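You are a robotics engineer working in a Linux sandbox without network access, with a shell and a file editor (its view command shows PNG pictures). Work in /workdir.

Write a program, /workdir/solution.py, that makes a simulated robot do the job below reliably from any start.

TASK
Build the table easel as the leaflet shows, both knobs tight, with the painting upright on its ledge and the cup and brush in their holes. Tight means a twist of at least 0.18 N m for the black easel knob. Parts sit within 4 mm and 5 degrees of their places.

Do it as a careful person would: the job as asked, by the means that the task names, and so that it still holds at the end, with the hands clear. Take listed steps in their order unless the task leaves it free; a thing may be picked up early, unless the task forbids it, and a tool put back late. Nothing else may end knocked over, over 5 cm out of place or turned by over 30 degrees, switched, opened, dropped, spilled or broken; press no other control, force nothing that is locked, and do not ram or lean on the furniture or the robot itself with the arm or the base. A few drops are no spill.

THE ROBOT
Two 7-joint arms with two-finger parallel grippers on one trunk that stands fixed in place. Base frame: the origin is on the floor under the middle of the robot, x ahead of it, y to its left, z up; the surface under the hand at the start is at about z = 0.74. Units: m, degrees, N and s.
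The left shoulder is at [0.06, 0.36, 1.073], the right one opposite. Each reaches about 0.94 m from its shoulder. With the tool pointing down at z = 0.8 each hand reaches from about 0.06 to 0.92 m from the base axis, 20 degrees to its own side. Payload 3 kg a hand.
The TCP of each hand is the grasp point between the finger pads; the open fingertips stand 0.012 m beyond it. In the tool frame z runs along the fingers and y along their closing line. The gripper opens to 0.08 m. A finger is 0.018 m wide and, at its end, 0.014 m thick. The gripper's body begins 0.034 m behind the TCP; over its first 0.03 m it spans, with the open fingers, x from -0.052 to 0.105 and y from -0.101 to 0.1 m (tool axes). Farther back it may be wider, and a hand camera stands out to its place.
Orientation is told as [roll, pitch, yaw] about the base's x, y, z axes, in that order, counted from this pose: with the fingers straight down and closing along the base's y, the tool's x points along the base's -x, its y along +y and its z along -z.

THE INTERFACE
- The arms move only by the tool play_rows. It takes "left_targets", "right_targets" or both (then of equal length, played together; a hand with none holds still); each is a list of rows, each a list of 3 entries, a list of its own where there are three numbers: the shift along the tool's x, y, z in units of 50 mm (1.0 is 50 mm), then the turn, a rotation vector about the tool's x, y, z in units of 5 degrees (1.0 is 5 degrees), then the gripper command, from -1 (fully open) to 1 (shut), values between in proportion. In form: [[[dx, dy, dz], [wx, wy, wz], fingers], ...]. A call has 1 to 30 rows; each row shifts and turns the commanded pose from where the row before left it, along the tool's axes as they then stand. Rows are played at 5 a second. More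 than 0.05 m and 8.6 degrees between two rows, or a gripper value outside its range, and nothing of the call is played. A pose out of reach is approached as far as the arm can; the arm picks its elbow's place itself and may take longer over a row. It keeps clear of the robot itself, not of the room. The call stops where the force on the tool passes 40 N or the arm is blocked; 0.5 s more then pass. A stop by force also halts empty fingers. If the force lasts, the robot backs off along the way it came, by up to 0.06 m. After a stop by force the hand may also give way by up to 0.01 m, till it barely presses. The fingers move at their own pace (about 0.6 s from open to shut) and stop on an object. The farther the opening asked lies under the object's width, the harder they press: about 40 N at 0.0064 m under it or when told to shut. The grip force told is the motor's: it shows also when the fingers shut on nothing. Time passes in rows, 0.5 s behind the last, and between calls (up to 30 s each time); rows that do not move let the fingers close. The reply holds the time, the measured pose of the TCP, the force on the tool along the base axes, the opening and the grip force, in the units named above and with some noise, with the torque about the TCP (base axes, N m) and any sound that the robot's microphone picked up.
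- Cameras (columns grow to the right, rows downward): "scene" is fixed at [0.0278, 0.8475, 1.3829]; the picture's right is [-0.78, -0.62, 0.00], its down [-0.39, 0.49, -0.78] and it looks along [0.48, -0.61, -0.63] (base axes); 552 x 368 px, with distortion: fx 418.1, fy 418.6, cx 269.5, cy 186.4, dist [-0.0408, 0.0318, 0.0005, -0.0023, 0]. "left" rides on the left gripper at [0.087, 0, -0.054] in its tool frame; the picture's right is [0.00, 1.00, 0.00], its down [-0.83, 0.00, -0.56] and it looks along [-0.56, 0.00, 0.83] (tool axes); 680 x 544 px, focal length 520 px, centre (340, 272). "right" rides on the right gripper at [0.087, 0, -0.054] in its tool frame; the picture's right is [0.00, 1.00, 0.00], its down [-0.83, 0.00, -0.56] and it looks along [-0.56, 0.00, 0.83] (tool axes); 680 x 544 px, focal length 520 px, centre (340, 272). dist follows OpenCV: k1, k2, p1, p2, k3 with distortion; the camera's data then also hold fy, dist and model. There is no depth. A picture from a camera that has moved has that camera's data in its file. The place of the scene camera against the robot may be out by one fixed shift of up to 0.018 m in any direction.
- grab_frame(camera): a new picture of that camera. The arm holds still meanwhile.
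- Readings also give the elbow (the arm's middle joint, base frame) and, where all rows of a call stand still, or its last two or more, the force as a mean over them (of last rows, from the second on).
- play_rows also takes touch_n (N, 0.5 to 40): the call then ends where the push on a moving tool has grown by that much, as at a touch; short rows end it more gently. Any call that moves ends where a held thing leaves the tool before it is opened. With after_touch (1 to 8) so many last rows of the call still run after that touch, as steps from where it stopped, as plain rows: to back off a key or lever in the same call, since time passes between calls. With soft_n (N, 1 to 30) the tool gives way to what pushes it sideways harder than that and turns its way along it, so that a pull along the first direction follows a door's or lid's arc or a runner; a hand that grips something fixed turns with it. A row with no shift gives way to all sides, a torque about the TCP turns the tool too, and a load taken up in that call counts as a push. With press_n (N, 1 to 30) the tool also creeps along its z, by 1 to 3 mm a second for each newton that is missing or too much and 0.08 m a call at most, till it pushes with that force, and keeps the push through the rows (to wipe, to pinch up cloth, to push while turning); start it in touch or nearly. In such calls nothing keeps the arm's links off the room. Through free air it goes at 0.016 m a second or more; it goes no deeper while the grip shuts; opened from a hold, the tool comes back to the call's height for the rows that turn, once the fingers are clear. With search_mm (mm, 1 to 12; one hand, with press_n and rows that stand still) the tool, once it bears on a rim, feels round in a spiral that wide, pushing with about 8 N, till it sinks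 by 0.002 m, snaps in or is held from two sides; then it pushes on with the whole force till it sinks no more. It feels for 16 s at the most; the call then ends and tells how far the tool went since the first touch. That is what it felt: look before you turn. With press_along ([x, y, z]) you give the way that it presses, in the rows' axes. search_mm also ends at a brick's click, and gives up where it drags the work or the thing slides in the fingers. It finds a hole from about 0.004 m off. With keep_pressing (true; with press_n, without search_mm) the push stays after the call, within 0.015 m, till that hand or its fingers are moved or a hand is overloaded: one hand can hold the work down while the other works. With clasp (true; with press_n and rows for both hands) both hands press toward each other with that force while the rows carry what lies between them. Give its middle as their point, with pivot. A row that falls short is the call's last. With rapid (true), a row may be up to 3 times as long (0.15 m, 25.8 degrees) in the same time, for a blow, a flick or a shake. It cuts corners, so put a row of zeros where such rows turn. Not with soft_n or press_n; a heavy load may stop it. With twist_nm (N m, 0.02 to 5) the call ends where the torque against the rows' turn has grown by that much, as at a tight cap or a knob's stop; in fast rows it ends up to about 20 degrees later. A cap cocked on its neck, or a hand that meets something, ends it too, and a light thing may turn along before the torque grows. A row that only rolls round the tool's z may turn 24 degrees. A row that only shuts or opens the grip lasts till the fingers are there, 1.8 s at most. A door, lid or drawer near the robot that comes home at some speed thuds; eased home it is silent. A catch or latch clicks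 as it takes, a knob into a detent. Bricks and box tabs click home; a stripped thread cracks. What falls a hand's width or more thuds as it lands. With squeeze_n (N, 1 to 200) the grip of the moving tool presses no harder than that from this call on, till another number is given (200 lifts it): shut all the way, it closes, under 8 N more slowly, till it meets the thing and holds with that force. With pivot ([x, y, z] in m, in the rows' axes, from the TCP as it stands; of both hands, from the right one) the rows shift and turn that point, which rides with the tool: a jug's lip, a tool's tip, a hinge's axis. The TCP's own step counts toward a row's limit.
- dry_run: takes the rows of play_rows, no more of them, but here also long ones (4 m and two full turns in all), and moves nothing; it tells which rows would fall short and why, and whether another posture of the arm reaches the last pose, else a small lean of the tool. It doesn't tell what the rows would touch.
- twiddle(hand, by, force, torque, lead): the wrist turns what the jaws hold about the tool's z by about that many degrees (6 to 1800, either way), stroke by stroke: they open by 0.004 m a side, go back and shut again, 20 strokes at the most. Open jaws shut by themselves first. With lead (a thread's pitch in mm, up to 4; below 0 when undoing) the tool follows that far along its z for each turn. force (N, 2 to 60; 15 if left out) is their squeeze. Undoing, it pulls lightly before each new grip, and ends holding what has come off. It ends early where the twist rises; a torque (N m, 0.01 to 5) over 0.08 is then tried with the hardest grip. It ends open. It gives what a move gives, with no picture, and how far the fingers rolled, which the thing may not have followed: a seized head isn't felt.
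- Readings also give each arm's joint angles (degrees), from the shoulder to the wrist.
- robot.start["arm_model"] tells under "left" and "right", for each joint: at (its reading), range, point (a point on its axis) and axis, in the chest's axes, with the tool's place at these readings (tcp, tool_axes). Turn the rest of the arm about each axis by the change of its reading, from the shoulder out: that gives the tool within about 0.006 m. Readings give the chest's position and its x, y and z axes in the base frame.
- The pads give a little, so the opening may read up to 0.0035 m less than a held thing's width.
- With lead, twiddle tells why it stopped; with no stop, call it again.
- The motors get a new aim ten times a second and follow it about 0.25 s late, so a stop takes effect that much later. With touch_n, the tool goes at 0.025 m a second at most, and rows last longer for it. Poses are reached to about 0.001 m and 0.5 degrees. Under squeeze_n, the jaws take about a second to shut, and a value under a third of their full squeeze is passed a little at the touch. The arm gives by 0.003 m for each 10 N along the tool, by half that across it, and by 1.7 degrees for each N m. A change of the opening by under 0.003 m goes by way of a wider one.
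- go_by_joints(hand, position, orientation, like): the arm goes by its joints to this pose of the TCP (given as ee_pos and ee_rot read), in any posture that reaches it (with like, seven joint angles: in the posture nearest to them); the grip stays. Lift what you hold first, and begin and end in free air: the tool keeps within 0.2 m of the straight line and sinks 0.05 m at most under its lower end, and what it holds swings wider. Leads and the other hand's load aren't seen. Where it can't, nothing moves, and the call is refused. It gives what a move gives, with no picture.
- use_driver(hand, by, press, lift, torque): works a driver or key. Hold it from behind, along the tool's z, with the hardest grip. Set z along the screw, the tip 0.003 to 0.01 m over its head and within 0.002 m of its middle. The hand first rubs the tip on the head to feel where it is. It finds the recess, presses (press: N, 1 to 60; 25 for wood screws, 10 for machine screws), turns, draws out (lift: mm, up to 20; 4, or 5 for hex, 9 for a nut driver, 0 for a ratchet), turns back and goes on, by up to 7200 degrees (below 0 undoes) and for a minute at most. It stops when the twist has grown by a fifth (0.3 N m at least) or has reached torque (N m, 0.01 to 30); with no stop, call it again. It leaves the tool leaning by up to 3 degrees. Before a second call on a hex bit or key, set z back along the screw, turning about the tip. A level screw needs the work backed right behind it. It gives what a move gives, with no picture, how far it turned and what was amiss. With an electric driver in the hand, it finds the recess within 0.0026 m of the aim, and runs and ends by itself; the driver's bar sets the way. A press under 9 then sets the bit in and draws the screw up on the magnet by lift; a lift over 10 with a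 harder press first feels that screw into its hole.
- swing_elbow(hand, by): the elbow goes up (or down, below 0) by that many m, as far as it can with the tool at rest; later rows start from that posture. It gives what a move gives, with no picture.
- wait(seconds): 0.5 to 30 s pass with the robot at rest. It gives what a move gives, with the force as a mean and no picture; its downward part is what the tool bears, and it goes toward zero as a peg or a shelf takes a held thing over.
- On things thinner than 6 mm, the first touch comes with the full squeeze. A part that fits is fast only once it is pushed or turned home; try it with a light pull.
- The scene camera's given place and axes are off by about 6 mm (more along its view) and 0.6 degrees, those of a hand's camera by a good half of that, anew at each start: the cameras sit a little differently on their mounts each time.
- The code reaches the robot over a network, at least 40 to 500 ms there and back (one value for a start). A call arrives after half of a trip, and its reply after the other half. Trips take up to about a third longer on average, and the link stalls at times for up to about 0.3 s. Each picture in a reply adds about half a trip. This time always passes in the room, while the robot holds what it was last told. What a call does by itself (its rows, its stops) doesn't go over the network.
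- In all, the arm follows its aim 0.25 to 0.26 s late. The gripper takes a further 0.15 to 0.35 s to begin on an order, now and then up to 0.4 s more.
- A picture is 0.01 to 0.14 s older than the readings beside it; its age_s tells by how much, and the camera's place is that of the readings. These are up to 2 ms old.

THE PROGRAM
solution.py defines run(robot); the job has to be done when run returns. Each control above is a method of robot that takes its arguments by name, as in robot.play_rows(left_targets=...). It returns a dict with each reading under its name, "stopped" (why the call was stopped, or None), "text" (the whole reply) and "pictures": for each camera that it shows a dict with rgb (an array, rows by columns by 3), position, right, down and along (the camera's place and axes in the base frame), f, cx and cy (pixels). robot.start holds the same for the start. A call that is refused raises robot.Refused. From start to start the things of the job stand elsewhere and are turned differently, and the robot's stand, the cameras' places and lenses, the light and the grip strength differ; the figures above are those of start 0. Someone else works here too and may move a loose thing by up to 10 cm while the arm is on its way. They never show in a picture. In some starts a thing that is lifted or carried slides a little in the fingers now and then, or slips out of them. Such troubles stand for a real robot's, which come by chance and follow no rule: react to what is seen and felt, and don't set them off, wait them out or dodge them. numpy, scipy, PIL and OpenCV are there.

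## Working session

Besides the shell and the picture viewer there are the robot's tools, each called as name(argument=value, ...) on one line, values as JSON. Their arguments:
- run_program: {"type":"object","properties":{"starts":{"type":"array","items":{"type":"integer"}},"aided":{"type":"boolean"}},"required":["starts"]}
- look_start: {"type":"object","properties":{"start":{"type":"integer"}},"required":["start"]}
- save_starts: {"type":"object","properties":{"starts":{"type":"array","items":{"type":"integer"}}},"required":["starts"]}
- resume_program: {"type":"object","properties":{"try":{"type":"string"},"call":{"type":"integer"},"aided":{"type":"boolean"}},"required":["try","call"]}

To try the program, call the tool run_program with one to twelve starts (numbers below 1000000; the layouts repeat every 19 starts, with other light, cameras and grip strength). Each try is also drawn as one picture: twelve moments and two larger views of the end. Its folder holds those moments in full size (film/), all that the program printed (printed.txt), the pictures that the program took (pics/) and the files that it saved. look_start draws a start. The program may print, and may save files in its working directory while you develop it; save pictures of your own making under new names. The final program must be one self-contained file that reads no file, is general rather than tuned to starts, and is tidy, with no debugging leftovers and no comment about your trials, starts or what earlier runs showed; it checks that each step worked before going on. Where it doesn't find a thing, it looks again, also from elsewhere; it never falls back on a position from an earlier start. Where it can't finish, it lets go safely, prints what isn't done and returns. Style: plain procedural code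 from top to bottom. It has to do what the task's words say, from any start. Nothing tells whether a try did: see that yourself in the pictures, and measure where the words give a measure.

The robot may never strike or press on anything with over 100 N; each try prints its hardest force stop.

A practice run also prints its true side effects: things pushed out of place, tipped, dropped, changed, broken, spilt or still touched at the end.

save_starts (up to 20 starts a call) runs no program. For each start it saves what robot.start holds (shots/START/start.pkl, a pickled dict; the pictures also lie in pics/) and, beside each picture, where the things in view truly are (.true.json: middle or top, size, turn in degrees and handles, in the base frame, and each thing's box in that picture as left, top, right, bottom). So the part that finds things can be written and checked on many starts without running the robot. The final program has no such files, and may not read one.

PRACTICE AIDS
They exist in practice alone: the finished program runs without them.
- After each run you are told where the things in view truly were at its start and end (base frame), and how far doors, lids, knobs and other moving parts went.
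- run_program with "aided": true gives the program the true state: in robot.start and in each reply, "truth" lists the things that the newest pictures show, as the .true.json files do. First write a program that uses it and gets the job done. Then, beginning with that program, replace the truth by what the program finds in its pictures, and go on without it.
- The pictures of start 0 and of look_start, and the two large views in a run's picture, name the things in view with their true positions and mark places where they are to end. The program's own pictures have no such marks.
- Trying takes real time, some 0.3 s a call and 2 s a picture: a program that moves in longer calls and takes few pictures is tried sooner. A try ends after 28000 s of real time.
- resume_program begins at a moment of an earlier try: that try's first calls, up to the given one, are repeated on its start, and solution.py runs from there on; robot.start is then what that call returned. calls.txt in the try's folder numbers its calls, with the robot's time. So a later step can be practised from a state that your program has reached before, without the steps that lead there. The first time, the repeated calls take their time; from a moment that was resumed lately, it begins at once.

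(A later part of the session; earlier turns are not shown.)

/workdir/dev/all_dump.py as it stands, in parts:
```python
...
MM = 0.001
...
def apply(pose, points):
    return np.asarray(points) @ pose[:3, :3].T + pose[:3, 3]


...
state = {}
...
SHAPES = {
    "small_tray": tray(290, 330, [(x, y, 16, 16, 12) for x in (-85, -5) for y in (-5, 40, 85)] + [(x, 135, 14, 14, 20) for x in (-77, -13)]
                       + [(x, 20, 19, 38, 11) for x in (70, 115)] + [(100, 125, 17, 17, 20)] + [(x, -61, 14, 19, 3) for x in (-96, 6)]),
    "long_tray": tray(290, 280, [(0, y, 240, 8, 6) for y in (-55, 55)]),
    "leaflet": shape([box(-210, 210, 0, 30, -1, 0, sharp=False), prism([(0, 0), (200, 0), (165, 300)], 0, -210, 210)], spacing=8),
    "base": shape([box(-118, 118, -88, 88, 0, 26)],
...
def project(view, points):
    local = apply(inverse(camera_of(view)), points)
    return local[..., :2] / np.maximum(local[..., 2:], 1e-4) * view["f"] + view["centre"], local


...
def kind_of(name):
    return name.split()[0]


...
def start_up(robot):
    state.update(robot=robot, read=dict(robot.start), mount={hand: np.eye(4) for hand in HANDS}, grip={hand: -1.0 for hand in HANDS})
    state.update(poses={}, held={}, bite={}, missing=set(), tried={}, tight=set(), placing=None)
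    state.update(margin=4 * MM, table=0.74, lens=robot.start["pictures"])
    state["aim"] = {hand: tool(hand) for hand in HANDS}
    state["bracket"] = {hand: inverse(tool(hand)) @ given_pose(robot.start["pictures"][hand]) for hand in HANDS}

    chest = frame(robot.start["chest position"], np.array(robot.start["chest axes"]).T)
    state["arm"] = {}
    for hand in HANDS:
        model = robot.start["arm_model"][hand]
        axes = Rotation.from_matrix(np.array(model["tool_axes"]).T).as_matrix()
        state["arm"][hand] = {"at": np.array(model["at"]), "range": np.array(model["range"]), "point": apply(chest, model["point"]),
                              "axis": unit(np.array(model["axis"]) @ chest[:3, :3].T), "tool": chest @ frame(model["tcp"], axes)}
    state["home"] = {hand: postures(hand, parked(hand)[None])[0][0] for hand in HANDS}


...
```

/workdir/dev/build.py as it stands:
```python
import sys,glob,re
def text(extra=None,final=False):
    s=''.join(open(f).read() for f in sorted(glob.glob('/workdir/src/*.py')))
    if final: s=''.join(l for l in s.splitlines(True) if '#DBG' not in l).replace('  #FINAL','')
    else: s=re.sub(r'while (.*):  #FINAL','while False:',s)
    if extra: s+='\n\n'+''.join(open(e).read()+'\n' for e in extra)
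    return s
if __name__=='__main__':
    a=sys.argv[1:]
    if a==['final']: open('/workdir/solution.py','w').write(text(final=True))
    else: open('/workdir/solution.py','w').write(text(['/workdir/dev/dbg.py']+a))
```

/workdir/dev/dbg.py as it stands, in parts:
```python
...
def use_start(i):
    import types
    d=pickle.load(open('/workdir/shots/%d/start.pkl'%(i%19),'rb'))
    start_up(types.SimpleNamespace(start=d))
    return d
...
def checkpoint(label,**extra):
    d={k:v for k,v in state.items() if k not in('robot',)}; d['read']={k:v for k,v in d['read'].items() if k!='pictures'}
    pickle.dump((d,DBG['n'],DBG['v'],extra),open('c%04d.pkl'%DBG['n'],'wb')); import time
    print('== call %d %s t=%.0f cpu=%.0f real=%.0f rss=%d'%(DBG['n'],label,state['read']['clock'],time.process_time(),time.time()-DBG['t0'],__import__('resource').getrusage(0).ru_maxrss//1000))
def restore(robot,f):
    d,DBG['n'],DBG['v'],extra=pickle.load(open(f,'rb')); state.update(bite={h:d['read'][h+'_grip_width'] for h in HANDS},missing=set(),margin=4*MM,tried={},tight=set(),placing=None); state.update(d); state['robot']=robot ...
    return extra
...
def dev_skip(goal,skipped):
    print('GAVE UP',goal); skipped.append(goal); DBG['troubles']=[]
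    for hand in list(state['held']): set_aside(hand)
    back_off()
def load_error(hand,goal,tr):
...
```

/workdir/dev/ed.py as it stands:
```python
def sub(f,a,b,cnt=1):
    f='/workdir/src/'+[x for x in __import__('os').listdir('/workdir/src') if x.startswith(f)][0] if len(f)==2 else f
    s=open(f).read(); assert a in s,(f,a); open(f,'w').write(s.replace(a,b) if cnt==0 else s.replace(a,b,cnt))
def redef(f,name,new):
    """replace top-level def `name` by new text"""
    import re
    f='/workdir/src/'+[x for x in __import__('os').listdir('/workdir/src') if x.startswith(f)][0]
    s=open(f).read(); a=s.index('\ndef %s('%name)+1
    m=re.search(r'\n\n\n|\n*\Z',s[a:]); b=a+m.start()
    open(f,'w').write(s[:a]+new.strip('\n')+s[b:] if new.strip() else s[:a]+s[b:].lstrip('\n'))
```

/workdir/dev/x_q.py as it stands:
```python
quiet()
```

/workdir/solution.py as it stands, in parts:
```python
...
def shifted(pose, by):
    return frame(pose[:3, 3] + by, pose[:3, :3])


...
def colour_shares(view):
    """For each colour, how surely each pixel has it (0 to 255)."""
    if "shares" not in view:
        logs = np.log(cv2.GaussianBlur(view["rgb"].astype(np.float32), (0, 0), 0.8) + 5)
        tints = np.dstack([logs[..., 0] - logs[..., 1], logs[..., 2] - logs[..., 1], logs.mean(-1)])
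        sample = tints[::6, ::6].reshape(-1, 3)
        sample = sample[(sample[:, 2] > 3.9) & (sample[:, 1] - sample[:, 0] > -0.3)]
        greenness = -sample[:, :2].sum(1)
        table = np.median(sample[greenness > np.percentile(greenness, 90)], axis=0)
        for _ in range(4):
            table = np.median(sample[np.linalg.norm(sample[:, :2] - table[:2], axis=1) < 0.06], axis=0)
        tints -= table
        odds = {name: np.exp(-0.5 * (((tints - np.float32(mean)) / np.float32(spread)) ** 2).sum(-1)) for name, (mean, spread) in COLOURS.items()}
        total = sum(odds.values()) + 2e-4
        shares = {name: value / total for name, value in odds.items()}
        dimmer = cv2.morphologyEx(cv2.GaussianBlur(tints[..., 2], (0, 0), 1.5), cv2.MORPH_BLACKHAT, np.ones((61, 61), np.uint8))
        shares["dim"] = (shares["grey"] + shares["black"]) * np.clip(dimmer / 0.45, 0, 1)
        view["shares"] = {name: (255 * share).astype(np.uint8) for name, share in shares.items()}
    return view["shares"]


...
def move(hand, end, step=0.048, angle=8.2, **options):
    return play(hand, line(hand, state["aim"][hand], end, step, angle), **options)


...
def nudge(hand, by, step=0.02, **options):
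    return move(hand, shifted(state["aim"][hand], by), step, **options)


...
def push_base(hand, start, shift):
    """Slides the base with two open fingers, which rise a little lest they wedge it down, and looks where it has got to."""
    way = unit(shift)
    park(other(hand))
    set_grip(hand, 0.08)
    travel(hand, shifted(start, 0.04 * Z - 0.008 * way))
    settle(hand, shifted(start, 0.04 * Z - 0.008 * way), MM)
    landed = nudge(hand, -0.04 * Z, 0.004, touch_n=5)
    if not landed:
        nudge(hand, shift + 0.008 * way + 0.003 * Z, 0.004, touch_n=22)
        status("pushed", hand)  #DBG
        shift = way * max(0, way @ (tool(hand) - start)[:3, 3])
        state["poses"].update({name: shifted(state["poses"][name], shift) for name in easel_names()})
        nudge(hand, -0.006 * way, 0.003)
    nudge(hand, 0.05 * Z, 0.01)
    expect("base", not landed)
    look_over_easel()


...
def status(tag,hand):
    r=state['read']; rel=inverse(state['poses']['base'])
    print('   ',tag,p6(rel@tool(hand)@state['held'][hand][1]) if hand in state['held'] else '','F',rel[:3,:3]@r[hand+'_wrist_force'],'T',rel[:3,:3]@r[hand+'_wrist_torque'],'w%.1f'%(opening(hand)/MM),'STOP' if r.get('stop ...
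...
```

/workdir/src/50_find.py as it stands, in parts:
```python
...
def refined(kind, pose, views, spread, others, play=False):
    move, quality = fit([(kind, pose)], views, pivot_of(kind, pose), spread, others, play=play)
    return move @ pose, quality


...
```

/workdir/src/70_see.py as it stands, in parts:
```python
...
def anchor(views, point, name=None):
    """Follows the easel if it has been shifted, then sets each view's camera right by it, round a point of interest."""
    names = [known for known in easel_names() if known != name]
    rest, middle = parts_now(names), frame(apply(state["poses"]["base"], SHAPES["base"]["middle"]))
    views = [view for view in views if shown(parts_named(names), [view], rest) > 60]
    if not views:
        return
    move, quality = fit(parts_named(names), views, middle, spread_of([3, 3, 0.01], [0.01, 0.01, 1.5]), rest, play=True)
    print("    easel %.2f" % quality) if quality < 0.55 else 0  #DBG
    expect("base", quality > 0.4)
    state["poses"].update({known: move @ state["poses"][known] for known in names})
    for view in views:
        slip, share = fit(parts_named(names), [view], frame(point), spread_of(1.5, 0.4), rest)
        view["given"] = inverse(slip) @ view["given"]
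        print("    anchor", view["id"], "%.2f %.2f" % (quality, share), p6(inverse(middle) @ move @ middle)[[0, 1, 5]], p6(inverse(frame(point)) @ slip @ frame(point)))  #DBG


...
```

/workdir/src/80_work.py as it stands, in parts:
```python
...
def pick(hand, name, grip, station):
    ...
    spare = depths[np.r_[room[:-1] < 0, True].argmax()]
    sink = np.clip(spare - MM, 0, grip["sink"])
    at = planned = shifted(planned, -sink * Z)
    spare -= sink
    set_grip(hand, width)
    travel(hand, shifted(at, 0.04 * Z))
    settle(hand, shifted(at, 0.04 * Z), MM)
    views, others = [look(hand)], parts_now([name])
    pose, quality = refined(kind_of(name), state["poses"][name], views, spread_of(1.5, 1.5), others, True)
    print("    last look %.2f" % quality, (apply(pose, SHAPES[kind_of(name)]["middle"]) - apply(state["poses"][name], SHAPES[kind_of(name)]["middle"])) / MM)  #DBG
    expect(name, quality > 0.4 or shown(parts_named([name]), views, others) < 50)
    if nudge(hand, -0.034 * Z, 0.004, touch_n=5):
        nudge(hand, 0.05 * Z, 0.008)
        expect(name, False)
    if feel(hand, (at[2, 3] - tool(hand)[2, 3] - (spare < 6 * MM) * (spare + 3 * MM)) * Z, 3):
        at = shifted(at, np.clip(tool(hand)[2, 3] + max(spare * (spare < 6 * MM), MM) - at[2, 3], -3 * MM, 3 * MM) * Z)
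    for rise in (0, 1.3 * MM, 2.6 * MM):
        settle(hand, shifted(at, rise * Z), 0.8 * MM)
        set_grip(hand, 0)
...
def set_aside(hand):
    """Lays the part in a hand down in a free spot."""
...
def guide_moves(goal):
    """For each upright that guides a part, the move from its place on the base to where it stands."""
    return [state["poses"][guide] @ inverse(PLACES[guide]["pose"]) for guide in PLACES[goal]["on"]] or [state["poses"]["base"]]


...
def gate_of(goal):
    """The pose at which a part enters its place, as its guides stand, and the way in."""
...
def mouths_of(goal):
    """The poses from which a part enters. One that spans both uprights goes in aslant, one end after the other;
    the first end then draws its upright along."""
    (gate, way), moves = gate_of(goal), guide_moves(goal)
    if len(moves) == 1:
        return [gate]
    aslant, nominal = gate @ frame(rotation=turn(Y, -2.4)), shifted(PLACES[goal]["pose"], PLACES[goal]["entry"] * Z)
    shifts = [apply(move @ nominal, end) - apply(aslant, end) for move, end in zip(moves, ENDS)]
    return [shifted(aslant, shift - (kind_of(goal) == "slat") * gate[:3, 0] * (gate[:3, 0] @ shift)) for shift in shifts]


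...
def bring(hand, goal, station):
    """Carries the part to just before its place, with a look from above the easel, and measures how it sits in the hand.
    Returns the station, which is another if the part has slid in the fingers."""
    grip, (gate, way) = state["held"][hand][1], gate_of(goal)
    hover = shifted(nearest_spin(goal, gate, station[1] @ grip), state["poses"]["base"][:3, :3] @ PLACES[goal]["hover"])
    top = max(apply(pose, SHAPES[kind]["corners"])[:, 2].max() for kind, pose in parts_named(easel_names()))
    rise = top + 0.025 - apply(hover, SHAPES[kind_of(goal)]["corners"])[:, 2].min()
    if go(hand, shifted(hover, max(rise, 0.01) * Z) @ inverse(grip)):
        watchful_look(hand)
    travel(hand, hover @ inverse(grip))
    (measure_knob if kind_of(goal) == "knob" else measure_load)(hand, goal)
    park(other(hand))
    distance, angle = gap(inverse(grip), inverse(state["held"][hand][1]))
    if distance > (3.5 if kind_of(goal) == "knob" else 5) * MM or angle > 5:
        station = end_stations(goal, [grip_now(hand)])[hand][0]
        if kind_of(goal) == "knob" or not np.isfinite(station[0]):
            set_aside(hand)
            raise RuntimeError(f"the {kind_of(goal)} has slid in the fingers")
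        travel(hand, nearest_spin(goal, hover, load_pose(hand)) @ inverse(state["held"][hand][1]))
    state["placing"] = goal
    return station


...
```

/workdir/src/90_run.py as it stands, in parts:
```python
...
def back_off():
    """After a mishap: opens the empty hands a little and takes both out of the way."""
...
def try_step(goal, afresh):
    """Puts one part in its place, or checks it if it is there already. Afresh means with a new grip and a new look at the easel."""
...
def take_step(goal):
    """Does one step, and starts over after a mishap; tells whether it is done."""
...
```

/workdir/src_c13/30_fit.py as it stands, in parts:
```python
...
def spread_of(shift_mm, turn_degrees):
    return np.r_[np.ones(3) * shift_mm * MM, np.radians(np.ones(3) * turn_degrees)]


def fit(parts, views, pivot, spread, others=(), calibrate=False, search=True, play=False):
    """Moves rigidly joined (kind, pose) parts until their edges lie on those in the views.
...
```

```bash
cd /workdir; cat > dev/e1.py <<'E'
from ed import *
sub('80','''        nudge(hand, shift + 0.008 * way + 0.003 * Z, 0.004, touch_n=22)
        status("pushed", hand)  #DBG
''','''        for _ in range(4):
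            stuck = move(hand, shifted(start, shift + 0.002 * Z), 0.004, touch_n=22)
            status("pushed", hand)  #DBG
            if not stuck:
                break
''')
sub('80','''    """Slides the base with two open fingers, which rise a little lest they wedge it down, and looks where it has got to."""''','''    """Slides the base with two open fingers, starting anew where it sticks, and looks where it has got to."""''')
E
cd dev; python3 e1.py; cd ..; python3 dev/build.py final; python3 -m pyflakes solution.py 2>&1 | head; python3 - <<'E'
import ast,re
s=open('/workdir/solution.py').read(); t=ast.parse(s)
names=[n.name for n in t.body if isinstance(n,ast.FunctionDef)]
for n in t.body:
    if isinstance(n,ast.Assign):
        for x in ast.walk(n.targets[0]):
            if isinstance(x,ast.Name): names.append(x.id)
for n in names:
    if len(re.findall(r'\b%s\b'%n,s))<2: print('unused',n)
import builtins
defined=set(names)|set(dir(builtins))|{a.asname or a.name for n in t.body if isinstance(n,(ast.Import,ast.ImportFrom)) for a in n.names}
for f in t.body:
    if isinstance(f,ast.FunctionDef):
        loc={x.id for x in ast.walk(f) if isinstance(x,ast.Name) and isinstance(x.ctx,(ast.Store,ast.Del))}|{a.arg for x in ast.walk(f) if isinstance(x,ast.arguments) for a in x.args+x.kwonlyargs+[y for y in (x.vararg,x.kwarg) if y]}|{x.name for x in ast.walk(f) if isinstance(x,(ast.FunctionDef,ast.ExceptHandler))}
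        loads={x.id for x in ast.walk(f) if isinstance(x,ast.Name) and isinstance(x.ctx,ast.Load)}
        for x in loads-loc-defined: print('undefined',f.name,x)
        for x in loc-loads-{f.name,'_',None}: print('unused local',f.name,x)
print(len(s.splitlines()))
E
grep -n "print(\|open(" solution.py; sed -n 1,30p solution.py; sed -n '/^def take_step/,$p' solution.py
```

```text
python3.13: No module named pyflakes
unused local fit slip
unused local colour_map pixels
unused local anchor share
unused local pick pose
unused local mouths_of way
unused local bring way
2628
2604:            print(f"{goal}: {trouble}")
2627:        print("Stopped:", trouble)
2628:    print("Not done: " + ", ".join(dict.fromkeys(steps)) if steps else "The easel is built.")
"""Builds the table easel: finds the parts with the hand cameras, then follows the leaflet step by step."""
import itertools

import cv2
import numpy as np
from scipy.spatial import ConvexHull
from scipy.spatial.transform import Rotation

MM = 0.001
X, Y, Z = np.eye(3)
HANDS = ("left", "right")


# ---------------------------------------------------------------- frames

def turn(axis, degrees):
    return Rotation.from_rotvec(np.asarray(axis, float) * np.radians(degrees)).as_matrix()


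def frame(position=(0, 0, 0), rotation=None):
    pose = np.eye(4)
    pose[:3, 3] = position
    if rotation is not None:
        pose[:3, :3] = rotation
    return pose


def frame_mm(x, y, z, rotation=None):
    return frame(np.array([x, y, z]) * MM, rotation)

def take_step(goal):
    """Does one step, and starts over after a mishap; tells whether it is done."""
    troubles = []
    for attempt in range(9):
        state.update(attempt=attempt, margin=max(1, 4 - attempt) * MM, placing=None)
        try:
            try_step(goal, len(troubles) > 1 and troubles[-1] == troubles[-2] and "slipped" not in troubles[-1])
            state["placing"] = None
            return True
        except (RuntimeError, state["robot"].Refused) as trouble:
            print(f"{goal}: {trouble}")
            state["placing"] = None
            troubles.append(str(trouble))
            if "not go in" not in str(trouble) and "not catch" not in str(trouble):
                back_off()
    return False


def run(robot):
    start_up(robot)
    steps = ["base"]
    for goal in PLACES:
        steps += [goal] + ["peg left", "peg right"] * (kind_of(goal) in ("knob", "cup"))
    steps.append("painting placed")
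    try:
        survey()
        steps[1:3] = sorted(steps[1:3], key=lambda goal: -(state["poses"]["base"] @ PLACES[goal]["pose"])[:2, 3] @ (1, 0.5))
        while steps and take_step(steps[0]):
            steps.pop(0)
        for hand in list(state["held"]):
            set_aside(hand)
        back_off()
    except (RuntimeError, robot.Refused) as trouble:
        print("Stopped:", trouble)
    print("Not done: " + ", ".join(dict.fromkeys(steps)) if steps else "The easel is built.")
```

```bash
cd /workdir; cat > dev/e1.py <<'E'
from ed import *
sub('80','''    pose, quality = refined(kind_of(name), state["poses"][name], views, spread_of(1.5, 1.5), others, True)
    print("    last look %.2f" % quality, (apply(pose, SHAPES[kind_of(name)]["middle"]) - apply(state["poses"][name], SHAPES[kind_of(name)]["middle"])) / MM)  #DBG
''','''    _, quality = refined(kind_of(name), state["poses"][name], views, spread_of(1.5, 1.5), others, True)
    print("    last look %.2f" % quality, (apply(_, SHAPES[kind_of(name)]["middle"]) - apply(state["poses"][name], SHAPES[kind_of(name)]["middle"])) / MM)  #DBG
''')
sub('70','slip, share = fit(','slip, _ = fit(')
sub('70','% (quality, share)','% (quality, _)')
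sub('80','(gate, way), moves = gate_of(goal), guide_moves(goal)','gate, moves = gate_of(goal)[0], guide_moves(goal)')
sub('80','grip, (gate, way) = state["held"][hand][1], gate_of(goal)','grip, gate = state["held"][hand][1], gate_of(goal)[0]')
redef('90','take_step','''def take_step(goal):
    """Does one step, and starts over after a mishap; tells whether it is done."""
    troubles = []
    for attempt in range(9):
        state.update(attempt=attempt, margin=max(1, 4 - attempt) * MM)
        try:
            if troubles and "not go in" not in troubles[-1] and "not catch" not in troubles[-1]:
                back_off()
            try_step(goal, len(troubles) > 1 and troubles[-1] == troubles[-2] and "slipped" not in troubles[-1])
            checkpoint("done " + goal)  #DBG
            return True
        except state["mishaps"] as trouble:
            print(f"{goal}: {trouble}")
            print(__import__("traceback").format_exc()) if not isinstance(trouble, RuntimeError) else 0  #DBG
            checkpoint("trouble")  #DBG
            troubles.append(str(trouble))
            if troubles[-5:] == [str(trouble)] * 5 or troubles[-2:] == [str(trouble)] * 2 and "to be found" in str(trouble): return False  #DBG
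        finally:
            state["placing"] = None
    return False


def stand_clear():
    """Lays down what the hands still hold, and takes them away from the work."""
    for _ in range(3):
        try:
            for hand in list(state["held"]):
                set_aside(hand)
            return back_off()
        except state["mishaps"] as trouble:
            print("Standing clear:", trouble)''')
sub('90','''        for hand in list(state["held"]):
            set_aside(hand)
        back_off()
    except (RuntimeError, robot.Refused) as trouble:
        print("Stopped:", trouble)
''','''    except state["mishaps"] as trouble:
        print("Stopped:", trouble)
    stand_clear()
''')
sub('40','''    state.update(margin=4 * MM, table=0.74, lens=robot.start["pictures"])
''','''    state.update(margin=4 * MM, table=0.74, lens=robot.start["pictures"], mishaps=(RuntimeError, ValueError, LookupError, robot.Refused))
''')
sub('/workdir/dev/dbg.py',"if k not in('robot',)}","if k not in('robot','mishaps')}")
sub('/workdir/dev/dbg.py',"state['robot']=robot;","state['robot']=robot; state['mishaps']=(RuntimeError, ValueError, LookupError)+((robot.Refused,) if robot else ());")
sub('/workdir/dev/dbg.py',"start_up(types.SimpleNamespace(start=d))","start_up(types.SimpleNamespace(start=d,Refused=RuntimeError))")
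sub('/workdir/dev/dbg.py',"""    for hand in list(state['held']): set_aside(hand)
    back_off()""","    stand_clear()")
E
cd dev; python3 e1.py; cd ..; grep -n "slip\b" src/30_fit.py; grep -n -A14 "def colour_map" src/32_colour.py; cat dev/x_a.py; grep -n "SimpleNamespace" dev/*.py | grep -v all_dump | cut -c1-140;  python3 dev/build.py dev/x_a.py dev/x_q.py; python3 -c "import solution"
```

```text
209:        for view, sight, slip, extra in zip(views, sights, slips, change[6:].reshape(-1, 6)):
211:            slip += extra
54:def colour_map(views, colours, height):
55-    """A plan of one level: the share of the views that see one of the colours there (rows: x, columns: y)."""
56-    total, count = np.zeros((2, *MAP_SIZE[::-1]), np.float32)
57-    for view in views:
58-        pixels, local = project(view, np.array([(*MAP_CORNER + CELL * np.array(step), height) for step in ((0, 1), (1, 0), (0, 0))]))
59-        lens = np.array([[view["f"], 0, view["centre"][0]], [0, view["f"], view["centre"][1]], [0, 0, 1]])
60-        warp = lens @ (local - np.array([[1], [1], [0]]) * local[2]).T
61-        ahead = warp[2, 0] * np.arange(MAP_SIZE[0]) + warp[2, 1] * np.arange(MAP_SIZE[1])[:, None] + warp[2, 2] > 0
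62-        flat = lambda layer: cv2.warpPerspective(layer, warp, MAP_SIZE, flags=cv2.INTER_LINEAR | cv2.WARP_INVERSE_MAP) * ahead
63-        free = open_pixels(view)
64-        total += flat(sum(colour_shares(view)[name] for name in colours) * free)
65-        count += flat(255 * free)
66-    return total / np.maximum(count, 128)
def steps(goals):
    for goal in goals:
        if not take_step(goal): print('GAVE UP',goal); return
dev/dbg.py:10:    start_up(types.SimpleNamespace(start=d,Refused=RuntimeError))
dev/e1.py:56:sub('/workdir/dev/dbg.py',"start_up(types.SimpleNamespace(start=d))","start_up(types.SimpleNamespace(start=d,Refused=RuntimeErr
```

```bash
cd /workdir; cat > dev/e1.py <<'E'
from ed import *
sub('32','pixels, local = project(view, np.array([(*MAP','_, local = project(view, np.array([(*MAP')
sub('/workdir/dev/dbg.py',"state['robot']=robot;","state['robot']=robot; state['placing']=None; state.setdefault('attempt',0);")
E
cd dev; python3 e1.py; cd ..; python3 dev/build.py dev/x_a.py dev/x_q.py; python3 -c "import solution"; rm -rf src_c14; cp -r src src_c14; df -h /workdir | tail -1
```

```text
/dev/vda        252G   30G   52G  37% /
```

run_program(starts=[80,81,82,87,90,92,93,96,97,103,107,113], aided=true)

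```text
start 80: the program ran to its end; ended at 2352 s after 1296 calls; force stops 0; side effects: none; picture: runs/052_start80/film.png
truly, at the start (base frame, m): easel base middle [0.58, 0.141, 0.753], turned -92.0 degrees; easel brace middle [0.605, -0.23, 0.77], turned -90.0 degrees; red ledge peg middle [0.524, -0.074, 0.753], turned 0.0 degrees; easel upright middle [0.623, 0.494, 0.762], turned 13.0 degrees; easel brace middle [0.605, -0.275, 0.77], turned -90.0 degrees; red ledge peg middle [0.524, -0.156, 0.753], turned -180.0 degrees; easel ledge middle [0.546, 0.375, 0.769], turned 36.0 degrees; easel slat middle [0.58, -0.115, 0.765], turned -90.0 degrees; easel slat middle [0.625, -0.115, 0.765], turned -90.0 degrees; easel slat middle [0.67, -0.115, 0.765], turned -90.0 degrees; easel top rail middle [0.442, 0.15, 0.746], turned -95.0 degrees; flower painting middle [0.72, -0.115, 0.821], turned -90.0 degrees; teal dipper middle [0.507, -0.215, 0.763], turned 8.0 degrees; purple brush middle [0.71, -0.26, 0.823], turned -90.0 degrees; black easel knob middle [0.395, -0.24, 0.747], turned -94.0 degrees; black easel knob middle [0.396, -0.186, 0.747], turned -96.0 degrees
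truly, at the end (base frame, m): easel base middle [0.58, 0.141, 0.753], turned -92.0 degrees; easel upright middle [0.6, 0.055, 0.855], turned 87.0 degrees; easel brace middle [0.64, 0.223, 0.776], turned -92.0 degrees; easel upright middle [0.605, 0.225, 0.854], turned -93.0 degrees; easel brace middle [0.635, 0.054, 0.776], turned -92.0 degrees; red ledge peg middle [0.605, 0.236, 0.802], turned -170.0 degrees; easel ledge middle [0.59, 0.14, 0.825], turned -92.0 degrees; easel slat middle [0.602, 0.14, 0.842], turned -91.0 degrees; easel slat middle [0.602, 0.14, 0.881], turned -91.0 degrees; easel slat middle [0.602, 0.14, 0.92], turned -91.0 degrees; easel top rail middle [0.603, 0.141, 0.95], turned -92.0 degrees; flower painting middle [0.578, 0.141, 0.896], turned -92.0 degrees; teal dipper middle [0.52, 0.062, 0.773], turned 178.0 degrees; purple brush middle [0.521, 0.238, 0.823], turned -46.0 degrees; black easel knob middle [0.605, 0.226, 0.963], turned -146.0 degrees; black easel knob middle [0.6, 0.054, 0.963], turned 150.0 degrees
The easel is built.

start 81: the program ran to its end; ended at 2252 s after 1385 calls; force stops 0; side effects: none; picture: runs/052_start81/film.png
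truly, at the start (base frame, m): easel base middle [0.533, 0.145, 0.753], turned 25.0 degrees; easel upright middle [0.535, 0.558, 0.762], turned 12.0 degrees; easel brace middle [0.555, -0.23, 0.77], turned -90.0 degrees; red ledge peg middle [0.474, -0.074, 0.753], turned 0.0 degrees; easel upright middle [0.539, 0.506, 0.762], turned 12.0 degrees; easel brace middle [0.555, -0.275, 0.77], turned -90.0 degrees; red ledge peg middle [0.474, -0.156, 0.753], turned -180.0 degrees; easel ledge middle [0.542, 0.428, 0.769], turned -175.0 degrees; easel slat middle [0.53, -0.115, 0.765], turned -90.0 degrees; easel slat middle [0.575, -0.115, 0.765], turned -90.0 degrees; easel slat middle [0.62, -0.115, 0.765], turned -90.0 degrees; easel top rail middle [0.6, 0.347, 0.758], turned 3.0 degrees; flower painting middle [0.67, -0.115, 0.821], turned -90.0 degrees; teal dipper middle [0.736, -0.142, 0.757], turned -88.0 degrees; purple brush middle [0.66, -0.26, 0.823], turned -90.0 degrees; black easel knob middle [0.649, -0.401, 0.747], turned -24.0 degrees
truly, at the end (base frame, m): easel base middle [0.535, 0.144, 0.753], turned 24.0 degrees; easel upright middle [0.604, 0.198, 0.854], turned -158.0 degrees; easel brace middle [0.434, 0.162, 0.776], turned 23.0 degrees; red ledge peg middle [0.614, 0.202, 0.802], turned 109.0 degrees; easel upright middle [0.448, 0.13, 0.854], turned 23.0 degrees; easel brace middle [0.59, 0.231, 0.776], turned 24.0 degrees; easel ledge middle [0.531, 0.152, 0.825], turned 24.0 degrees; easel slat middle [0.526, 0.164, 0.842], turned 24.0 degrees; easel slat middle [0.525, 0.163, 0.881], turned -156.0 degrees; easel slat middle [0.525, 0.163, 0.92], turned -156.0 degrees; easel top rail middle [0.527, 0.164, 0.95], turned 24.0 degrees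; flower painting middle [0.536, 0.142, 0.896], turned 24.0 degrees; teal dipper middle [0.632, 0.122, 0.773], turned -51.0 degrees; purple brush middle [0.472, 0.049, 0.823], turned 99.0 degrees; black easel knob middle [0.446, 0.129, 0.963], turned -30.0 degrees; black easel knob middle [0.606, 0.199, 0.963], turned 66.0 degrees
The easel is built.

start 82: the program ran to its end; ended at 2247 s after 1426 calls; force stops 0; side effects: none; picture: runs/052_start82/film.png
truly, at the start (base frame, m): easel base middle [0.495, 0.131, 0.753], turned -87.0 degrees; easel upright middle [0.441, 0.544, 0.762], turned 15.0 degrees; easel brace middle [0.505, -0.23, 0.77], turned -90.0 degrees; red ledge peg middle [0.424, -0.074, 0.753], turned 0.0 degrees; easel upright middle [0.447, 0.493, 0.762], turned 15.0 degrees; easel brace middle [0.505, -0.275, 0.77], turned -90.0 degrees; red ledge peg middle [0.424, -0.156, 0.753], turned -180.0 degrees; easel ledge middle [0.453, 0.415, 0.769], turned -173.0 degrees; easel slat middle [0.48, -0.115, 0.765], turned -90.0 degrees; easel slat middle [0.525, -0.115, 0.765], turned -90.0 degrees; easel slat middle [0.57, -0.115, 0.765], turned -90.0 degrees; easel top rail middle [0.463, 0.325, 0.758], turned 7.0 degrees; flower painting middle [0.62, -0.115, 0.821], turned -90.0 degrees; teal dipper middle [0.563, -0.383, 0.757], turned -72.0 degrees; purple brush middle [0.61, -0.26, 0.823], turned -90.0 degrees; black easel knob middle [0.369, 0.044, 0.747], turned -94.0 degrees
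truly, at the end (base frame, m): easel base middle [0.496, 0.131, 0.753], turned -87.0 degrees; easel upright middle [0.513, 0.218, 0.854], turned -87.0 degrees; easel brace middle [0.549, 0.22, 0.776], turned -87.0 degrees; easel upright middle [0.523, 0.047, 0.854], turned 92.0 degrees; red ledge peg middle [0.512, 0.229, 0.802], turned -173.0 degrees; easel ledge middle [0.505, 0.132, 0.825], turned -87.0 degrees; flower painting middle [0.493, 0.129, 0.896], turned -86.0 degrees; teal dipper middle [0.442, 0.049, 0.773], turned -158.0 degrees; purple brush middle [0.429, 0.223, 0.823], turned -27.0 degrees
The easel is built.

start 87: the program ran to its end; ended at 2540 s after 1273 calls; force stops 0; side effects: none; picture: runs/052_start87/film.png
truly, at the start (base frame, m): easel base middle [0.49, 0.095, 0.753], turned -90.0 degrees; easel upright middle [0.473, 0.502, 0.762], turned 11.0 degrees; easel brace middle [0.514, -0.288, 0.77], turned -90.0 degrees; red ledge peg middle [0.433, -0.132, 0.753], turned 0.0 degrees; easel upright middle [0.476, 0.45, 0.762], turned 11.0 degrees; easel brace middle [0.514, -0.333, 0.77], turned -90.0 degrees; red ledge peg middle [0.433, -0.214, 0.753], turned -180.0 degrees; easel ledge middle [0.477, 0.373, 0.769], turned -177.0 degrees; easel slat middle [0.488, -0.173, 0.765], turned -90.0 degrees; easel slat middle [0.533, -0.173, 0.765], turned -90.0 degrees; easel slat middle [0.578, -0.173, 0.765], turned -90.0 degrees; easel top rail middle [0.482, 0.283, 0.758], turned 3.0 degrees; flower painting middle [0.628, -0.173, 0.821], turned -90.0 degrees; teal dipper middle [0.579, -0.417, 0.757], turned -9.0 degrees; purple brush middle [0.619, -0.318, 0.823], turned -90.0 degrees; black easel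 knob middle [0.331, -0.031, 0.747], turned -160.0 degrees
truly, at the end (base frame, m): easel base middle [0.49, 0.095, 0.753], turned -90.0 degrees; easel upright middle [0.512, 0.18, 0.854], turned -91.0 degrees; easel brace middle [0.548, 0.18, 0.776], turned -90.0 degrees; easel upright middle [0.512, 0.01, 0.854], turned 88.0 degrees; red ledge peg middle [0.512, 0.191, 0.802], turned -171.0 degrees; easel ledge middle [0.5, 0.095, 0.825], turned -90.0 degrees; easel slat middle [0.512, 0.095, 0.842], turned -90.0 degrees; easel slat middle [0.512, 0.095, 0.92], turned 90.0 degrees; easel slat middle [0.512, 0.095, 0.881], turned 90.0 degrees; easel top rail middle [0.513, 0.094, 0.95], turned -90.0 degrees; flower painting middle [0.489, 0.097, 0.896], turned -90.0 degrees; teal dipper middle [0.433, 0.014, 0.773], turned -176.0 degrees; purple brush middle [0.429, 0.19, 0.823], turned -15.0 degrees; black easel knob middle [0.512, 0.008, 0.963], turned 112.0 degrees; black easel knob middle [0.512, 0.182, 0.963], turned 49.0 degrees
The easel is built.

start 90: the program ran to its end; ended at 2255 s after 1289 calls; force stops 0; side effects: none; picture: runs/052_start90/film.png
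truly, at the start (base frame, m): easel base middle [0.63, 0.163, 0.753], turned 2.0 degrees; easel upright middle [0.608, 0.555, 0.762], turned 14.0 degrees; easel brace middle [0.605, -0.23, 0.77], turned -90.0 degrees; red ledge peg middle [0.524, -0.074, 0.753], turned 0.0 degrees; easel upright middle [0.614, 0.503, 0.762], turned 14.0 degrees; easel brace middle [0.605, -0.275, 0.77], turned -90.0 degrees; red ledge peg middle [0.524, -0.156, 0.753], turned -180.0 degrees; easel ledge middle [0.619, 0.426, 0.769], turned -174.0 degrees; easel slat middle [0.58, -0.115, 0.765], turned -90.0 degrees; easel slat middle [0.625, -0.115, 0.765], turned -90.0 degrees; easel slat middle [0.67, -0.115, 0.765], turned -90.0 degrees; easel top rail middle [0.628, 0.336, 0.758], turned 6.0 degrees; flower painting middle [0.72, -0.115, 0.821], turned -90.0 degrees; teal dipper middle [0.459, -0.202, 0.763], turned 103.0 degrees; purple brush middle [0.71, -0.26, 0.823], turned -90.0 degrees; black easel knob middle [0.419, 0.128, 0.747], turned -46.0 degrees
truly, at the end (base frame, m): easel base middle [0.631, 0.163, 0.753], turned 2.0 degrees; easel upright middle [0.715, 0.189, 0.854], turned -180.0 degrees; easel brace middle [0.544, 0.217, 0.776], turned 2.0 degrees; red ledge peg middle [0.534, 0.181, 0.802], turned 93.0 degrees; easel upright middle [0.545, 0.181, 0.854], turned 2.0 degrees; easel brace middle [0.713, 0.224, 0.776], turned 2.0 degrees; red ledge peg middle [0.726, 0.189, 0.802], turned -92.0 degrees; easel ledge middle [0.63, 0.173, 0.825], turned 2.0 degrees; easel slat middle [0.63, 0.185, 0.842], turned 3.0 degrees; easel slat middle [0.63, 0.185, 0.881], turned -177.0 degrees; easel slat middle [0.63, 0.185, 0.92], turned -177.0 degrees; easel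 top rail middle [0.63, 0.186, 0.95], turned -178.0 degrees; flower painting middle [0.63, 0.162, 0.896], turned 2.0 degrees; teal dipper middle [0.714, 0.108, 0.773], turned 42.0 degrees; purple brush middle [0.539, 0.098, 0.823], turned 47.0 degrees; black easel knob middle [0.543, 0.181, 0.963], turned -6.0 degrees
The easel is built.

start 92: the program ran to its end; ended at 2187 s after 1226 calls; force stops 0; side effects: none; picture: runs/052_start92/film.png
truly, at the start (base frame, m): easel base middle [0.535, 0.18, 0.753], turned 2.0 degrees; easel upright middle [0.468, 0.595, 0.762], turned 21.0 degrees; easel brace middle [0.516, -0.182, 0.77], turned -85.0 degrees; red ledge peg middle [0.422, -0.034, 0.753], turned 5.0 degrees; easel upright middle [0.48, 0.544, 0.762], turned 21.0 degrees; easel brace middle [0.52, -0.227, 0.77], turned -85.0 degrees; red ledge peg middle [0.429, -0.115, 0.753], turned -175.0 degrees; easel ledge middle [0.494, 0.468, 0.769], turned -167.0 degrees; easel slat middle [0.481, -0.07, 0.765], turned -85.0 degrees; easel slat middle [0.526, -0.066, 0.765], turned -85.0 degrees; easel slat middle [0.571, -0.062, 0.765], turned -85.0 degrees; easel top rail middle [0.514, 0.38, 0.758], turned 13.0 degrees; flower painting middle [0.62, -0.058, 0.821], turned -85.0 degrees; teal dipper middle [0.618, -0.153, 0.763], turned 10.0 degrees; purple brush middle [0.623, -0.203, 0.823], turned -85.0 degrees; black easel knob middle [0.391, -0.151, 0.753], turned 109.0 degrees
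truly, at the end (base frame, m): easel base middle [0.535, 0.18, 0.753], turned 2.0 degrees; easel upright middle [0.619, 0.204, 0.854], turned -180.0 degrees; easel brace middle [0.618, 0.24, 0.776], turned 2.0 degrees; red ledge peg middle [0.438, 0.199, 0.802], turned 92.0 degrees; easel upright middle [0.45, 0.199, 0.854], turned 1.0 degrees; easel brace middle [0.448, 0.234, 0.776], turned 2.0 degrees; red ledge peg middle [0.631, 0.205, 0.802], turned 98.0 degrees; easel ledge middle [0.535, 0.189, 0.825], turned 2.0 degrees; easel slat middle [0.534, 0.201, 0.842], turned 2.0 degrees; easel slat middle [0.534, 0.201, 0.92], turned 2.0 degrees; easel slat middle [0.534, 0.201, 0.881], turned 2.0 degrees; easel top rail middle [0.535, 0.202, 0.95], turned 2.0 degrees; flower painting middle [0.535, 0.177, 0.895], turned 2.0 degrees; teal dipper middle [0.617, 0.123, 0.773], turned -49.0 degrees; purple brush middle [0.442, 0.115, 0.823], turned -18.0 degrees; black easel knob middle [0.621, 0.204, 0.963], turned -6.0 degrees
The easel is built.

start 93: the program ran to its end; ended at 1238 s after 756 calls; force stops 0; side effects: none; picture: runs/052_start93/film.png
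truly, at the start (base frame, m): easel base middle [0.531, 0.146, 0.753], turned -18.0 degrees; easel upright middle [0.512, 0.554, 0.762], turned 7.0 degrees; easel brace middle [0.555, -0.23, 0.77], turned -90.0 degrees; red ledge peg middle [0.474, -0.074, 0.753], turned 0.0 degrees; easel upright middle [0.51, 0.503, 0.762], turned 7.0 degrees; easel brace middle [0.555, -0.275, 0.77], turned -90.0 degrees; red ledge peg middle [0.474, -0.156, 0.753], turned -180.0 degrees; easel ledge middle [0.504, 0.425, 0.769], turned 178.0 degrees; easel slat middle [0.53, -0.115, 0.765], turned -90.0 degrees; easel slat middle [0.575, -0.115, 0.765], turned -90.0 degrees; easel slat middle [0.62, -0.115, 0.765], turned -90.0 degrees; easel top rail middle [0.427, 0.342, 0.758], turned 6.0 degrees; flower painting middle [0.67, -0.115, 0.821], turned -90.0 degrees; teal dipper middle [0.46, -0.256, 0.763], turned 178.0 degrees; purple brush middle [0.66, -0.26, 0.823], turned -90.0 degrees; black easel knob middle [0.402, -0.109, 0.753], turned 73.0 degrees
truly, at the end (base frame, m): easel base middle [0.531, 0.147, 0.753], turned -18.0 degrees; easel upright middle [0.618, 0.141, 0.854], turned 162.0 degrees; easel brace middle [0.468, 0.228, 0.776], turned -18.0 degrees; red ledge peg middle [0.446, 0.197, 0.802], turned 74.0 degrees; easel upright middle [0.457, 0.194, 0.854], turned -18.0 degrees; red ledge peg middle [0.629, 0.138, 0.802], turned 81.0 degrees; easel ledge middle [0.537, 0.167, 0.958], turned -18.0 degrees; easel slat middle [0.53, -0.115, 0.765], turned -90.0 degrees; easel slat middle [0.575, -0.115, 0.765], turned -90.0 degrees; easel slat middle [0.62, -0.115, 0.765], turned -90.0 degrees; easel top rail middle [0.424, 0.376, 0.758], turned 2.0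 degrees; flower painting middle [0.67, -0.115, 0.821], turned -90.0 degrees; teal dipper middle [0.46, -0.256, 0.763], turned 178.0 degrees; purple brush middle [0.66, -0.26, 0.823], turned -90.0 degrees; black easel knob middle [0.402, -0.109, 0.753], turned 73.0 degrees; black easel knob middle [0.842, -0.167, 0.747], turned 102.0 degrees
Not done: ledge placed, slat low, slat middle, slat high, rail placed, knob left, peg left, peg right, knob right, painting placed, brush placed, cup placed

start 96: the program ran to its end; ended at 1073 s after 673 calls; force stops 0; side effects: easel ledge on the floor; picture: runs/052_start96/film.png
truly, at the start (base frame, m): easel base middle [0.559, 0.178, 0.753], turned 1.0 degrees; easel upright middle [0.624, 0.606, 0.762], turned 10.0 degrees; easel brace middle [0.655, -0.18, 0.77], turned -90.0 degrees; red ledge peg middle [0.574, -0.024, 0.753], turned 0.0 degrees; easel upright middle [0.622, 0.554, 0.762], turned 10.0 degrees; easel brace middle [0.655, -0.225, 0.77], turned -90.0 degrees; red ledge peg middle [0.574, -0.106, 0.753], turned -180.0 degrees; easel ledge middle [0.615, 0.477, 0.769], turned 178.0 degrees; easel slat middle [0.63, -0.065, 0.765], turned -90.0 degrees; easel slat middle [0.675, -0.065, 0.765], turned -90.0 degrees; easel slat middle [0.72, -0.065, 0.765], turned -90.0 degrees; easel top rail middle [0.634, 0.337, 0.751], turned -2.0 degrees; flower painting middle [0.77, -0.065, 0.821], turned -90.0 degrees; teal dipper middle [0.5, -0.169, 0.763], turned 71.0 degrees; purple brush middle [0.76, -0.21, 0.823], turned -90.0 degrees; black easel knob middle [0.581, -0.242, 0.753], turned 22.0 degrees
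truly, at the end (base frame, m): easel base middle [0.559, 0.178, 0.753], turned 1.0 degrees; easel upright middle [0.474, 0.2, 0.854], turned 1.0 degrees; easel brace middle [0.643, 0.237, 0.776], turned 1.0 degrees; red ledge peg middle [0.462, 0.199, 0.801], turned 94.0 degrees; easel upright middle [0.644, 0.201, 0.854], turned -179.0 degrees; easel brace middle [0.474, 0.235, 0.776], turned 1.0 degrees; red ledge peg middle [0.655, 0.201, 0.802], turned 100.0 degrees; easel ledge middle [-0.524, 0.585, 0.012], turned 156.0 degrees; easel slat middle [0.63, -0.065, 0.765], turned -90.0 degrees; easel slat middle [0.675, -0.065, 0.765], turned -90.0 degrees; easel slat middle [0.72, -0.065, 0.765], turned -90.0 degrees; easel top rail middle [0.66, 0.34, 0.752], turned -2.0 degrees; flower painting middle [0.77, -0.065, 0.821], turned -90.0 degrees; teal dipper middle [0.5, -0.169, 0.763], turned 71.0 degrees; purple brush middle [0.76, -0.21, 0.823], turned -90.0 degrees; black easel knob middle [0.581, -0.242, 0.753], turned 22.0 degrees
Not done: ledge placed, slat low, slat middle, slat high, rail placed, knob left, peg left, peg right, knob right, painting placed, brush placed, cup placed

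start 97: the program ran to its end; ended at 2252 s after 1302 calls; force stops 2, the hardest at 40 N; side effects: none; picture: runs/052_start97/film.png
truly, at the start (base frame, m): easel base middle [0.452, 0.136, 0.753], turned -5.0 degrees; easel upright middle [0.429, 0.552, 0.762], turned 9.0 degrees; easel brace middle [0.455, -0.23, 0.77], turned -90.0 degrees; red ledge peg middle [0.374, -0.074, 0.753], turned 0.0 degrees; easel upright middle [0.429, 0.5, 0.762], turned 9.0 degrees; easel brace middle [0.455, -0.275, 0.77], turned -90.0 degrees; red ledge peg middle [0.374, -0.156, 0.753], turned -180.0 degrees; easel ledge middle [0.425, 0.423, 0.769], turned 180.0 degrees; easel slat middle [0.43, -0.115, 0.765], turned -90.0 degrees; easel slat middle [0.475, -0.115, 0.765], turned -90.0 degrees; easel slat middle [0.52, -0.115, 0.765], turned -90.0 degrees; easel top rail middle [0.343, 0.335, 0.757], turned 166.0 degrees; flower painting middle [0.57, -0.115, 0.821], turned -90.0 degrees; teal dipper middle [0.596, -0.335, 0.757], turned -106.0 degrees; purple brush middle [0.56, -0.26, 0.823], turned -90.0 degrees; black easel knob middle [0.487, -0.004, 0.75], turned 11.0 degrees
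truly, at the end (base frame, m): easel base middle [0.478, 0.134, 0.753], turned -5.0 degrees; easel upright middle [0.565, 0.149, 0.854], turned 174.0 degrees; easel brace middle [0.399, 0.199, 0.776], turned -5.0 degrees; easel upright middle [0.396, 0.163, 0.854], turned -5.0 degrees; easel brace middle [0.567, 0.185, 0.776], turned -5.0 degrees; red ledge peg middle [0.576, 0.148, 0.802], turned -99.0 degrees; easel ledge middle [0.479, 0.144, 0.825], turned -5.0 degrees; easel slat middle [0.48, 0.156, 0.842], turned -5.0 degrees; easel slat middle [0.48, 0.156, 0.881], turned 176.0 degrees; easel slat middle [0.48, 0.156, 0.92], turned 175.0 degrees; easel top rail middle [0.481, 0.156, 0.95], turned 176.0 degrees; flower painting middle [0.479, 0.131, 0.896], turned -5.0 degrees; teal dipper middle [0.553, 0.069, 0.773], turned -95.0 degrees; purple brush middle [0.378, 0.081, 0.823], turned 40.0 degrees; black easel knob middle [0.567, 0.149, 0.963], turned 5.0 degrees; black easel knob middle [0.394, 0.163, 0.963], turned -126.0 degrees
The easel is built.

start 103: the program ran to its end; ended at 2581 s after 1632 calls; force stops 0; side effects: none; picture: runs/052_start103/film.png
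truly, at the start (base frame, m): easel base middle [0.489, 0.207, 0.753], turned 5.0 degrees; easel upright middle [0.527, 0.648, 0.762], turned 5.0 degrees; easel brace middle [0.555, -0.13, 0.77], turned -90.0 degrees; red ledge peg middle [0.474, 0.026, 0.753], turned 0.0 degrees; easel upright middle [0.524, 0.596, 0.762], turned 5.0 degrees; easel brace middle [0.555, -0.175, 0.77], turned -90.0 degrees; red ledge peg middle [0.474, -0.056, 0.753], turned -180.0 degrees; easel ledge middle [0.448, 0.512, 0.769], turned 168.0 degrees; easel slat middle [0.53, -0.015, 0.765], turned -90.0 degrees; easel slat middle [0.575, -0.015, 0.765], turned -90.0 degrees; easel slat middle [0.62, -0.015, 0.765], turned -90.0 degrees; easel top rail middle [0.512, 0.428, 0.758], turned -3.0 degrees; flower painting middle [0.67, -0.015, 0.821], turned -90.0 degrees; teal dipper middle [0.537, -0.262, 0.757], turned 37.0 degrees; purple brush middle [0.66, -0.16, 0.823], turned -90.0 degrees; black easel knob middle [0.418, -0.216, 0.75], turned -127.0 degrees
truly, at the end (base frame, m): easel base middle [0.515, 0.211, 0.753], turned 5.0 degrees; easel upright middle [0.597, 0.241, 0.854], turned -176.0 degrees; easel brace middle [0.594, 0.277, 0.776], turned 6.0 degrees; easel upright middle [0.428, 0.225, 0.854], turned 4.0 degrees; easel brace middle [0.424, 0.26, 0.776], turned 5.0 degrees; easel ledge middle [0.514, 0.221, 0.825], turned 6.0 degrees; easel slat middle [0.513, 0.233, 0.842], turned 6.0 degrees; easel slat middle [0.512, 0.233, 0.881], turned 6.0 degrees; easel slat middle [0.512, 0.233, 0.92], turned -174.0 degrees; easel top rail middle [0.513, 0.233, 0.95], turned 6.0 degrees; flower painting middle [0.721, -0.044, 0.76], turned -47.0 degrees; purple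 brush middle [0.427, 0.14, 0.823], turned -39.0 degrees; black easel knob middle [0.599, 0.241, 0.963], turned -149.0 degrees; black easel knob middle [0.426, 0.225, 0.963], turned 30.0 degrees
GAVE UP painting placed
GAVE UP painting placed
Not done: painting placed

start 107: the program ran to its end; ended at 2106 s after 1275 calls; force stops 0; side effects: none; picture: runs/052_start107/film.png
truly, at the start (base frame, m): easel base middle [0.539, 0.189, 0.753], turned -97.0 degrees; easel upright middle [0.497, 0.608, 0.762], turned 8.0 degrees; easel brace middle [0.505, -0.18, 0.77], turned -90.0 degrees; red ledge peg middle [0.424, -0.024, 0.753], turned 0.0 degrees; easel upright middle [0.501, 0.556, 0.762], turned 8.0 degrees; easel brace middle [0.505, -0.225, 0.77], turned -90.0 degrees; red ledge peg middle [0.424, -0.106, 0.753], turned -180.0 degrees; easel ledge middle [0.476, 0.426, 0.769], turned 34.0 degrees; easel slat middle [0.48, -0.065, 0.765], turned -90.0 degrees; easel slat middle [0.525, -0.065, 0.765], turned -90.0 degrees; easel slat middle [0.57, -0.065, 0.765], turned -90.0 degrees; easel top rail middle [0.368, 0.177, 0.746], turned -112.0 degrees; flower painting middle [0.62, -0.065, 0.821], turned -90.0 degrees; teal dipper middle [0.798, -0.076, 0.757], turned -31.0 degrees; purple brush middle [0.61, -0.21, 0.823], turned -90.0 degrees; black easel knob middle [0.383, -0.223, 0.753], turned 39.0 degrees
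truly, at the end (base frame, m): easel base middle [0.51, 0.197, 0.753], turned -97.0 degrees; easel upright middle [0.521, 0.111, 0.854], turned 81.0 degrees; easel brace middle [0.556, 0.106, 0.776], turned -97.0 degrees; red ledge peg middle [0.519, 0.099, 0.802], turned 173.0 degrees; easel upright middle [0.542, 0.278, 0.854], turned -98.0 degrees; easel brace middle [0.578, 0.275, 0.776], turned -97.0 degrees; easel ledge middle [0.519, 0.197, 0.825], turned -97.0 degrees; easel slat middle [0.531, 0.195, 0.842], turned -97.0 degrees; easel slat middle [0.531, 0.195, 0.92], turned 83.0 degrees; easel slat middle [0.531, 0.195, 0.881], turned 83.0 degrees; easel top rail middle [0.532, 0.194, 0.95], turned -97.0 degrees; flower painting middle [0.508, 0.199, 0.896], turned -97.0 degrees; teal dipper middle [0.441, 0.126, 0.773], turned -114.0 degrees; purple brush middle [0.46, 0.299, 0.823], turned -37.0 degrees; black easel knob middle [0.542, 0.28, 0.963], turned 57.0 degrees; black easel knob middle [0.52, 0.109, 0.963], turned -89.0 degrees
The easel is built.

start 113: the program ran to its end; ended at 2189 s after 1350 calls; force stops 0; side effects: none; picture: runs/052_start113/film.png
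truly, at the start (base frame, m): easel base middle [0.63, 0.248, 0.753], turned 162.0 degrees; easel upright middle [0.56, 0.655, 0.762], turned 4.0 degrees; easel brace middle [0.605, -0.13, 0.77], turned -90.0 degrees; red ledge peg middle [0.524, 0.026, 0.753], turned 0.0 degrees; easel upright middle [0.558, 0.603, 0.762], turned 4.0 degrees; easel brace middle [0.605, -0.175, 0.77], turned -90.0 degrees; red ledge peg middle [0.524, -0.056, 0.753], turned -180.0 degrees; easel ledge middle [0.54, 0.516, 0.769], turned -7.0 degrees; easel slat middle [0.58, -0.015, 0.765], turned -90.0 degrees; easel slat middle [0.625, -0.015, 0.765], turned -90.0 degrees; easel slat middle [0.67, -0.015, 0.765], turned -90.0 degrees; easel top rail middle [0.548, 0.436, 0.758], turned -2.0 degrees; flower painting middle [0.72, -0.015, 0.821], turned -90.0 degrees; teal dipper middle [0.399, -0.138, 0.757], turned 28.0 degrees; purple brush middle [0.71, -0.16, 0.823], turned -90.0 degrees; black easel knob middle [0.399, -0.039, 0.747], turned 170.0 degrees
truly, at the end (base frame, m): easel base middle [0.588, 0.266, 0.753], turned 161.0 degrees; easel upright middle [0.501, 0.272, 0.854], turned -19.0 degrees; red ledge peg middle [0.49, 0.276, 0.802], turned -118.0 degrees; easel upright middle [0.662, 0.218, 0.854], turned 161.0 degrees; easel brace middle [0.489, 0.239, 0.776], turned 162.0 degrees; easel ledge middle [0.586, 0.257, 0.825], turned 161.0 degrees; easel slat middle [0.582, 0.245, 0.842], turned -18.0 degrees; easel slat middle [0.582, 0.245, 0.881], turned -18.0 degrees; easel slat middle [0.582, 0.245, 0.92], turned 162.0 degrees; easel top rail middle [0.58, 0.245, 0.95], turned -18.0 degrees; flower painting middle [0.59, 0.266, 0.896], turned 161.0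 degrees; teal dipper middle [0.531, 0.346, 0.773], turned 131.0 degrees; purple brush middle [0.698, 0.294, 0.823], turned -138.0 degrees; black easel knob middle [0.499, 0.273, 0.963], turned -49.0 degrees
The easel is built.
```

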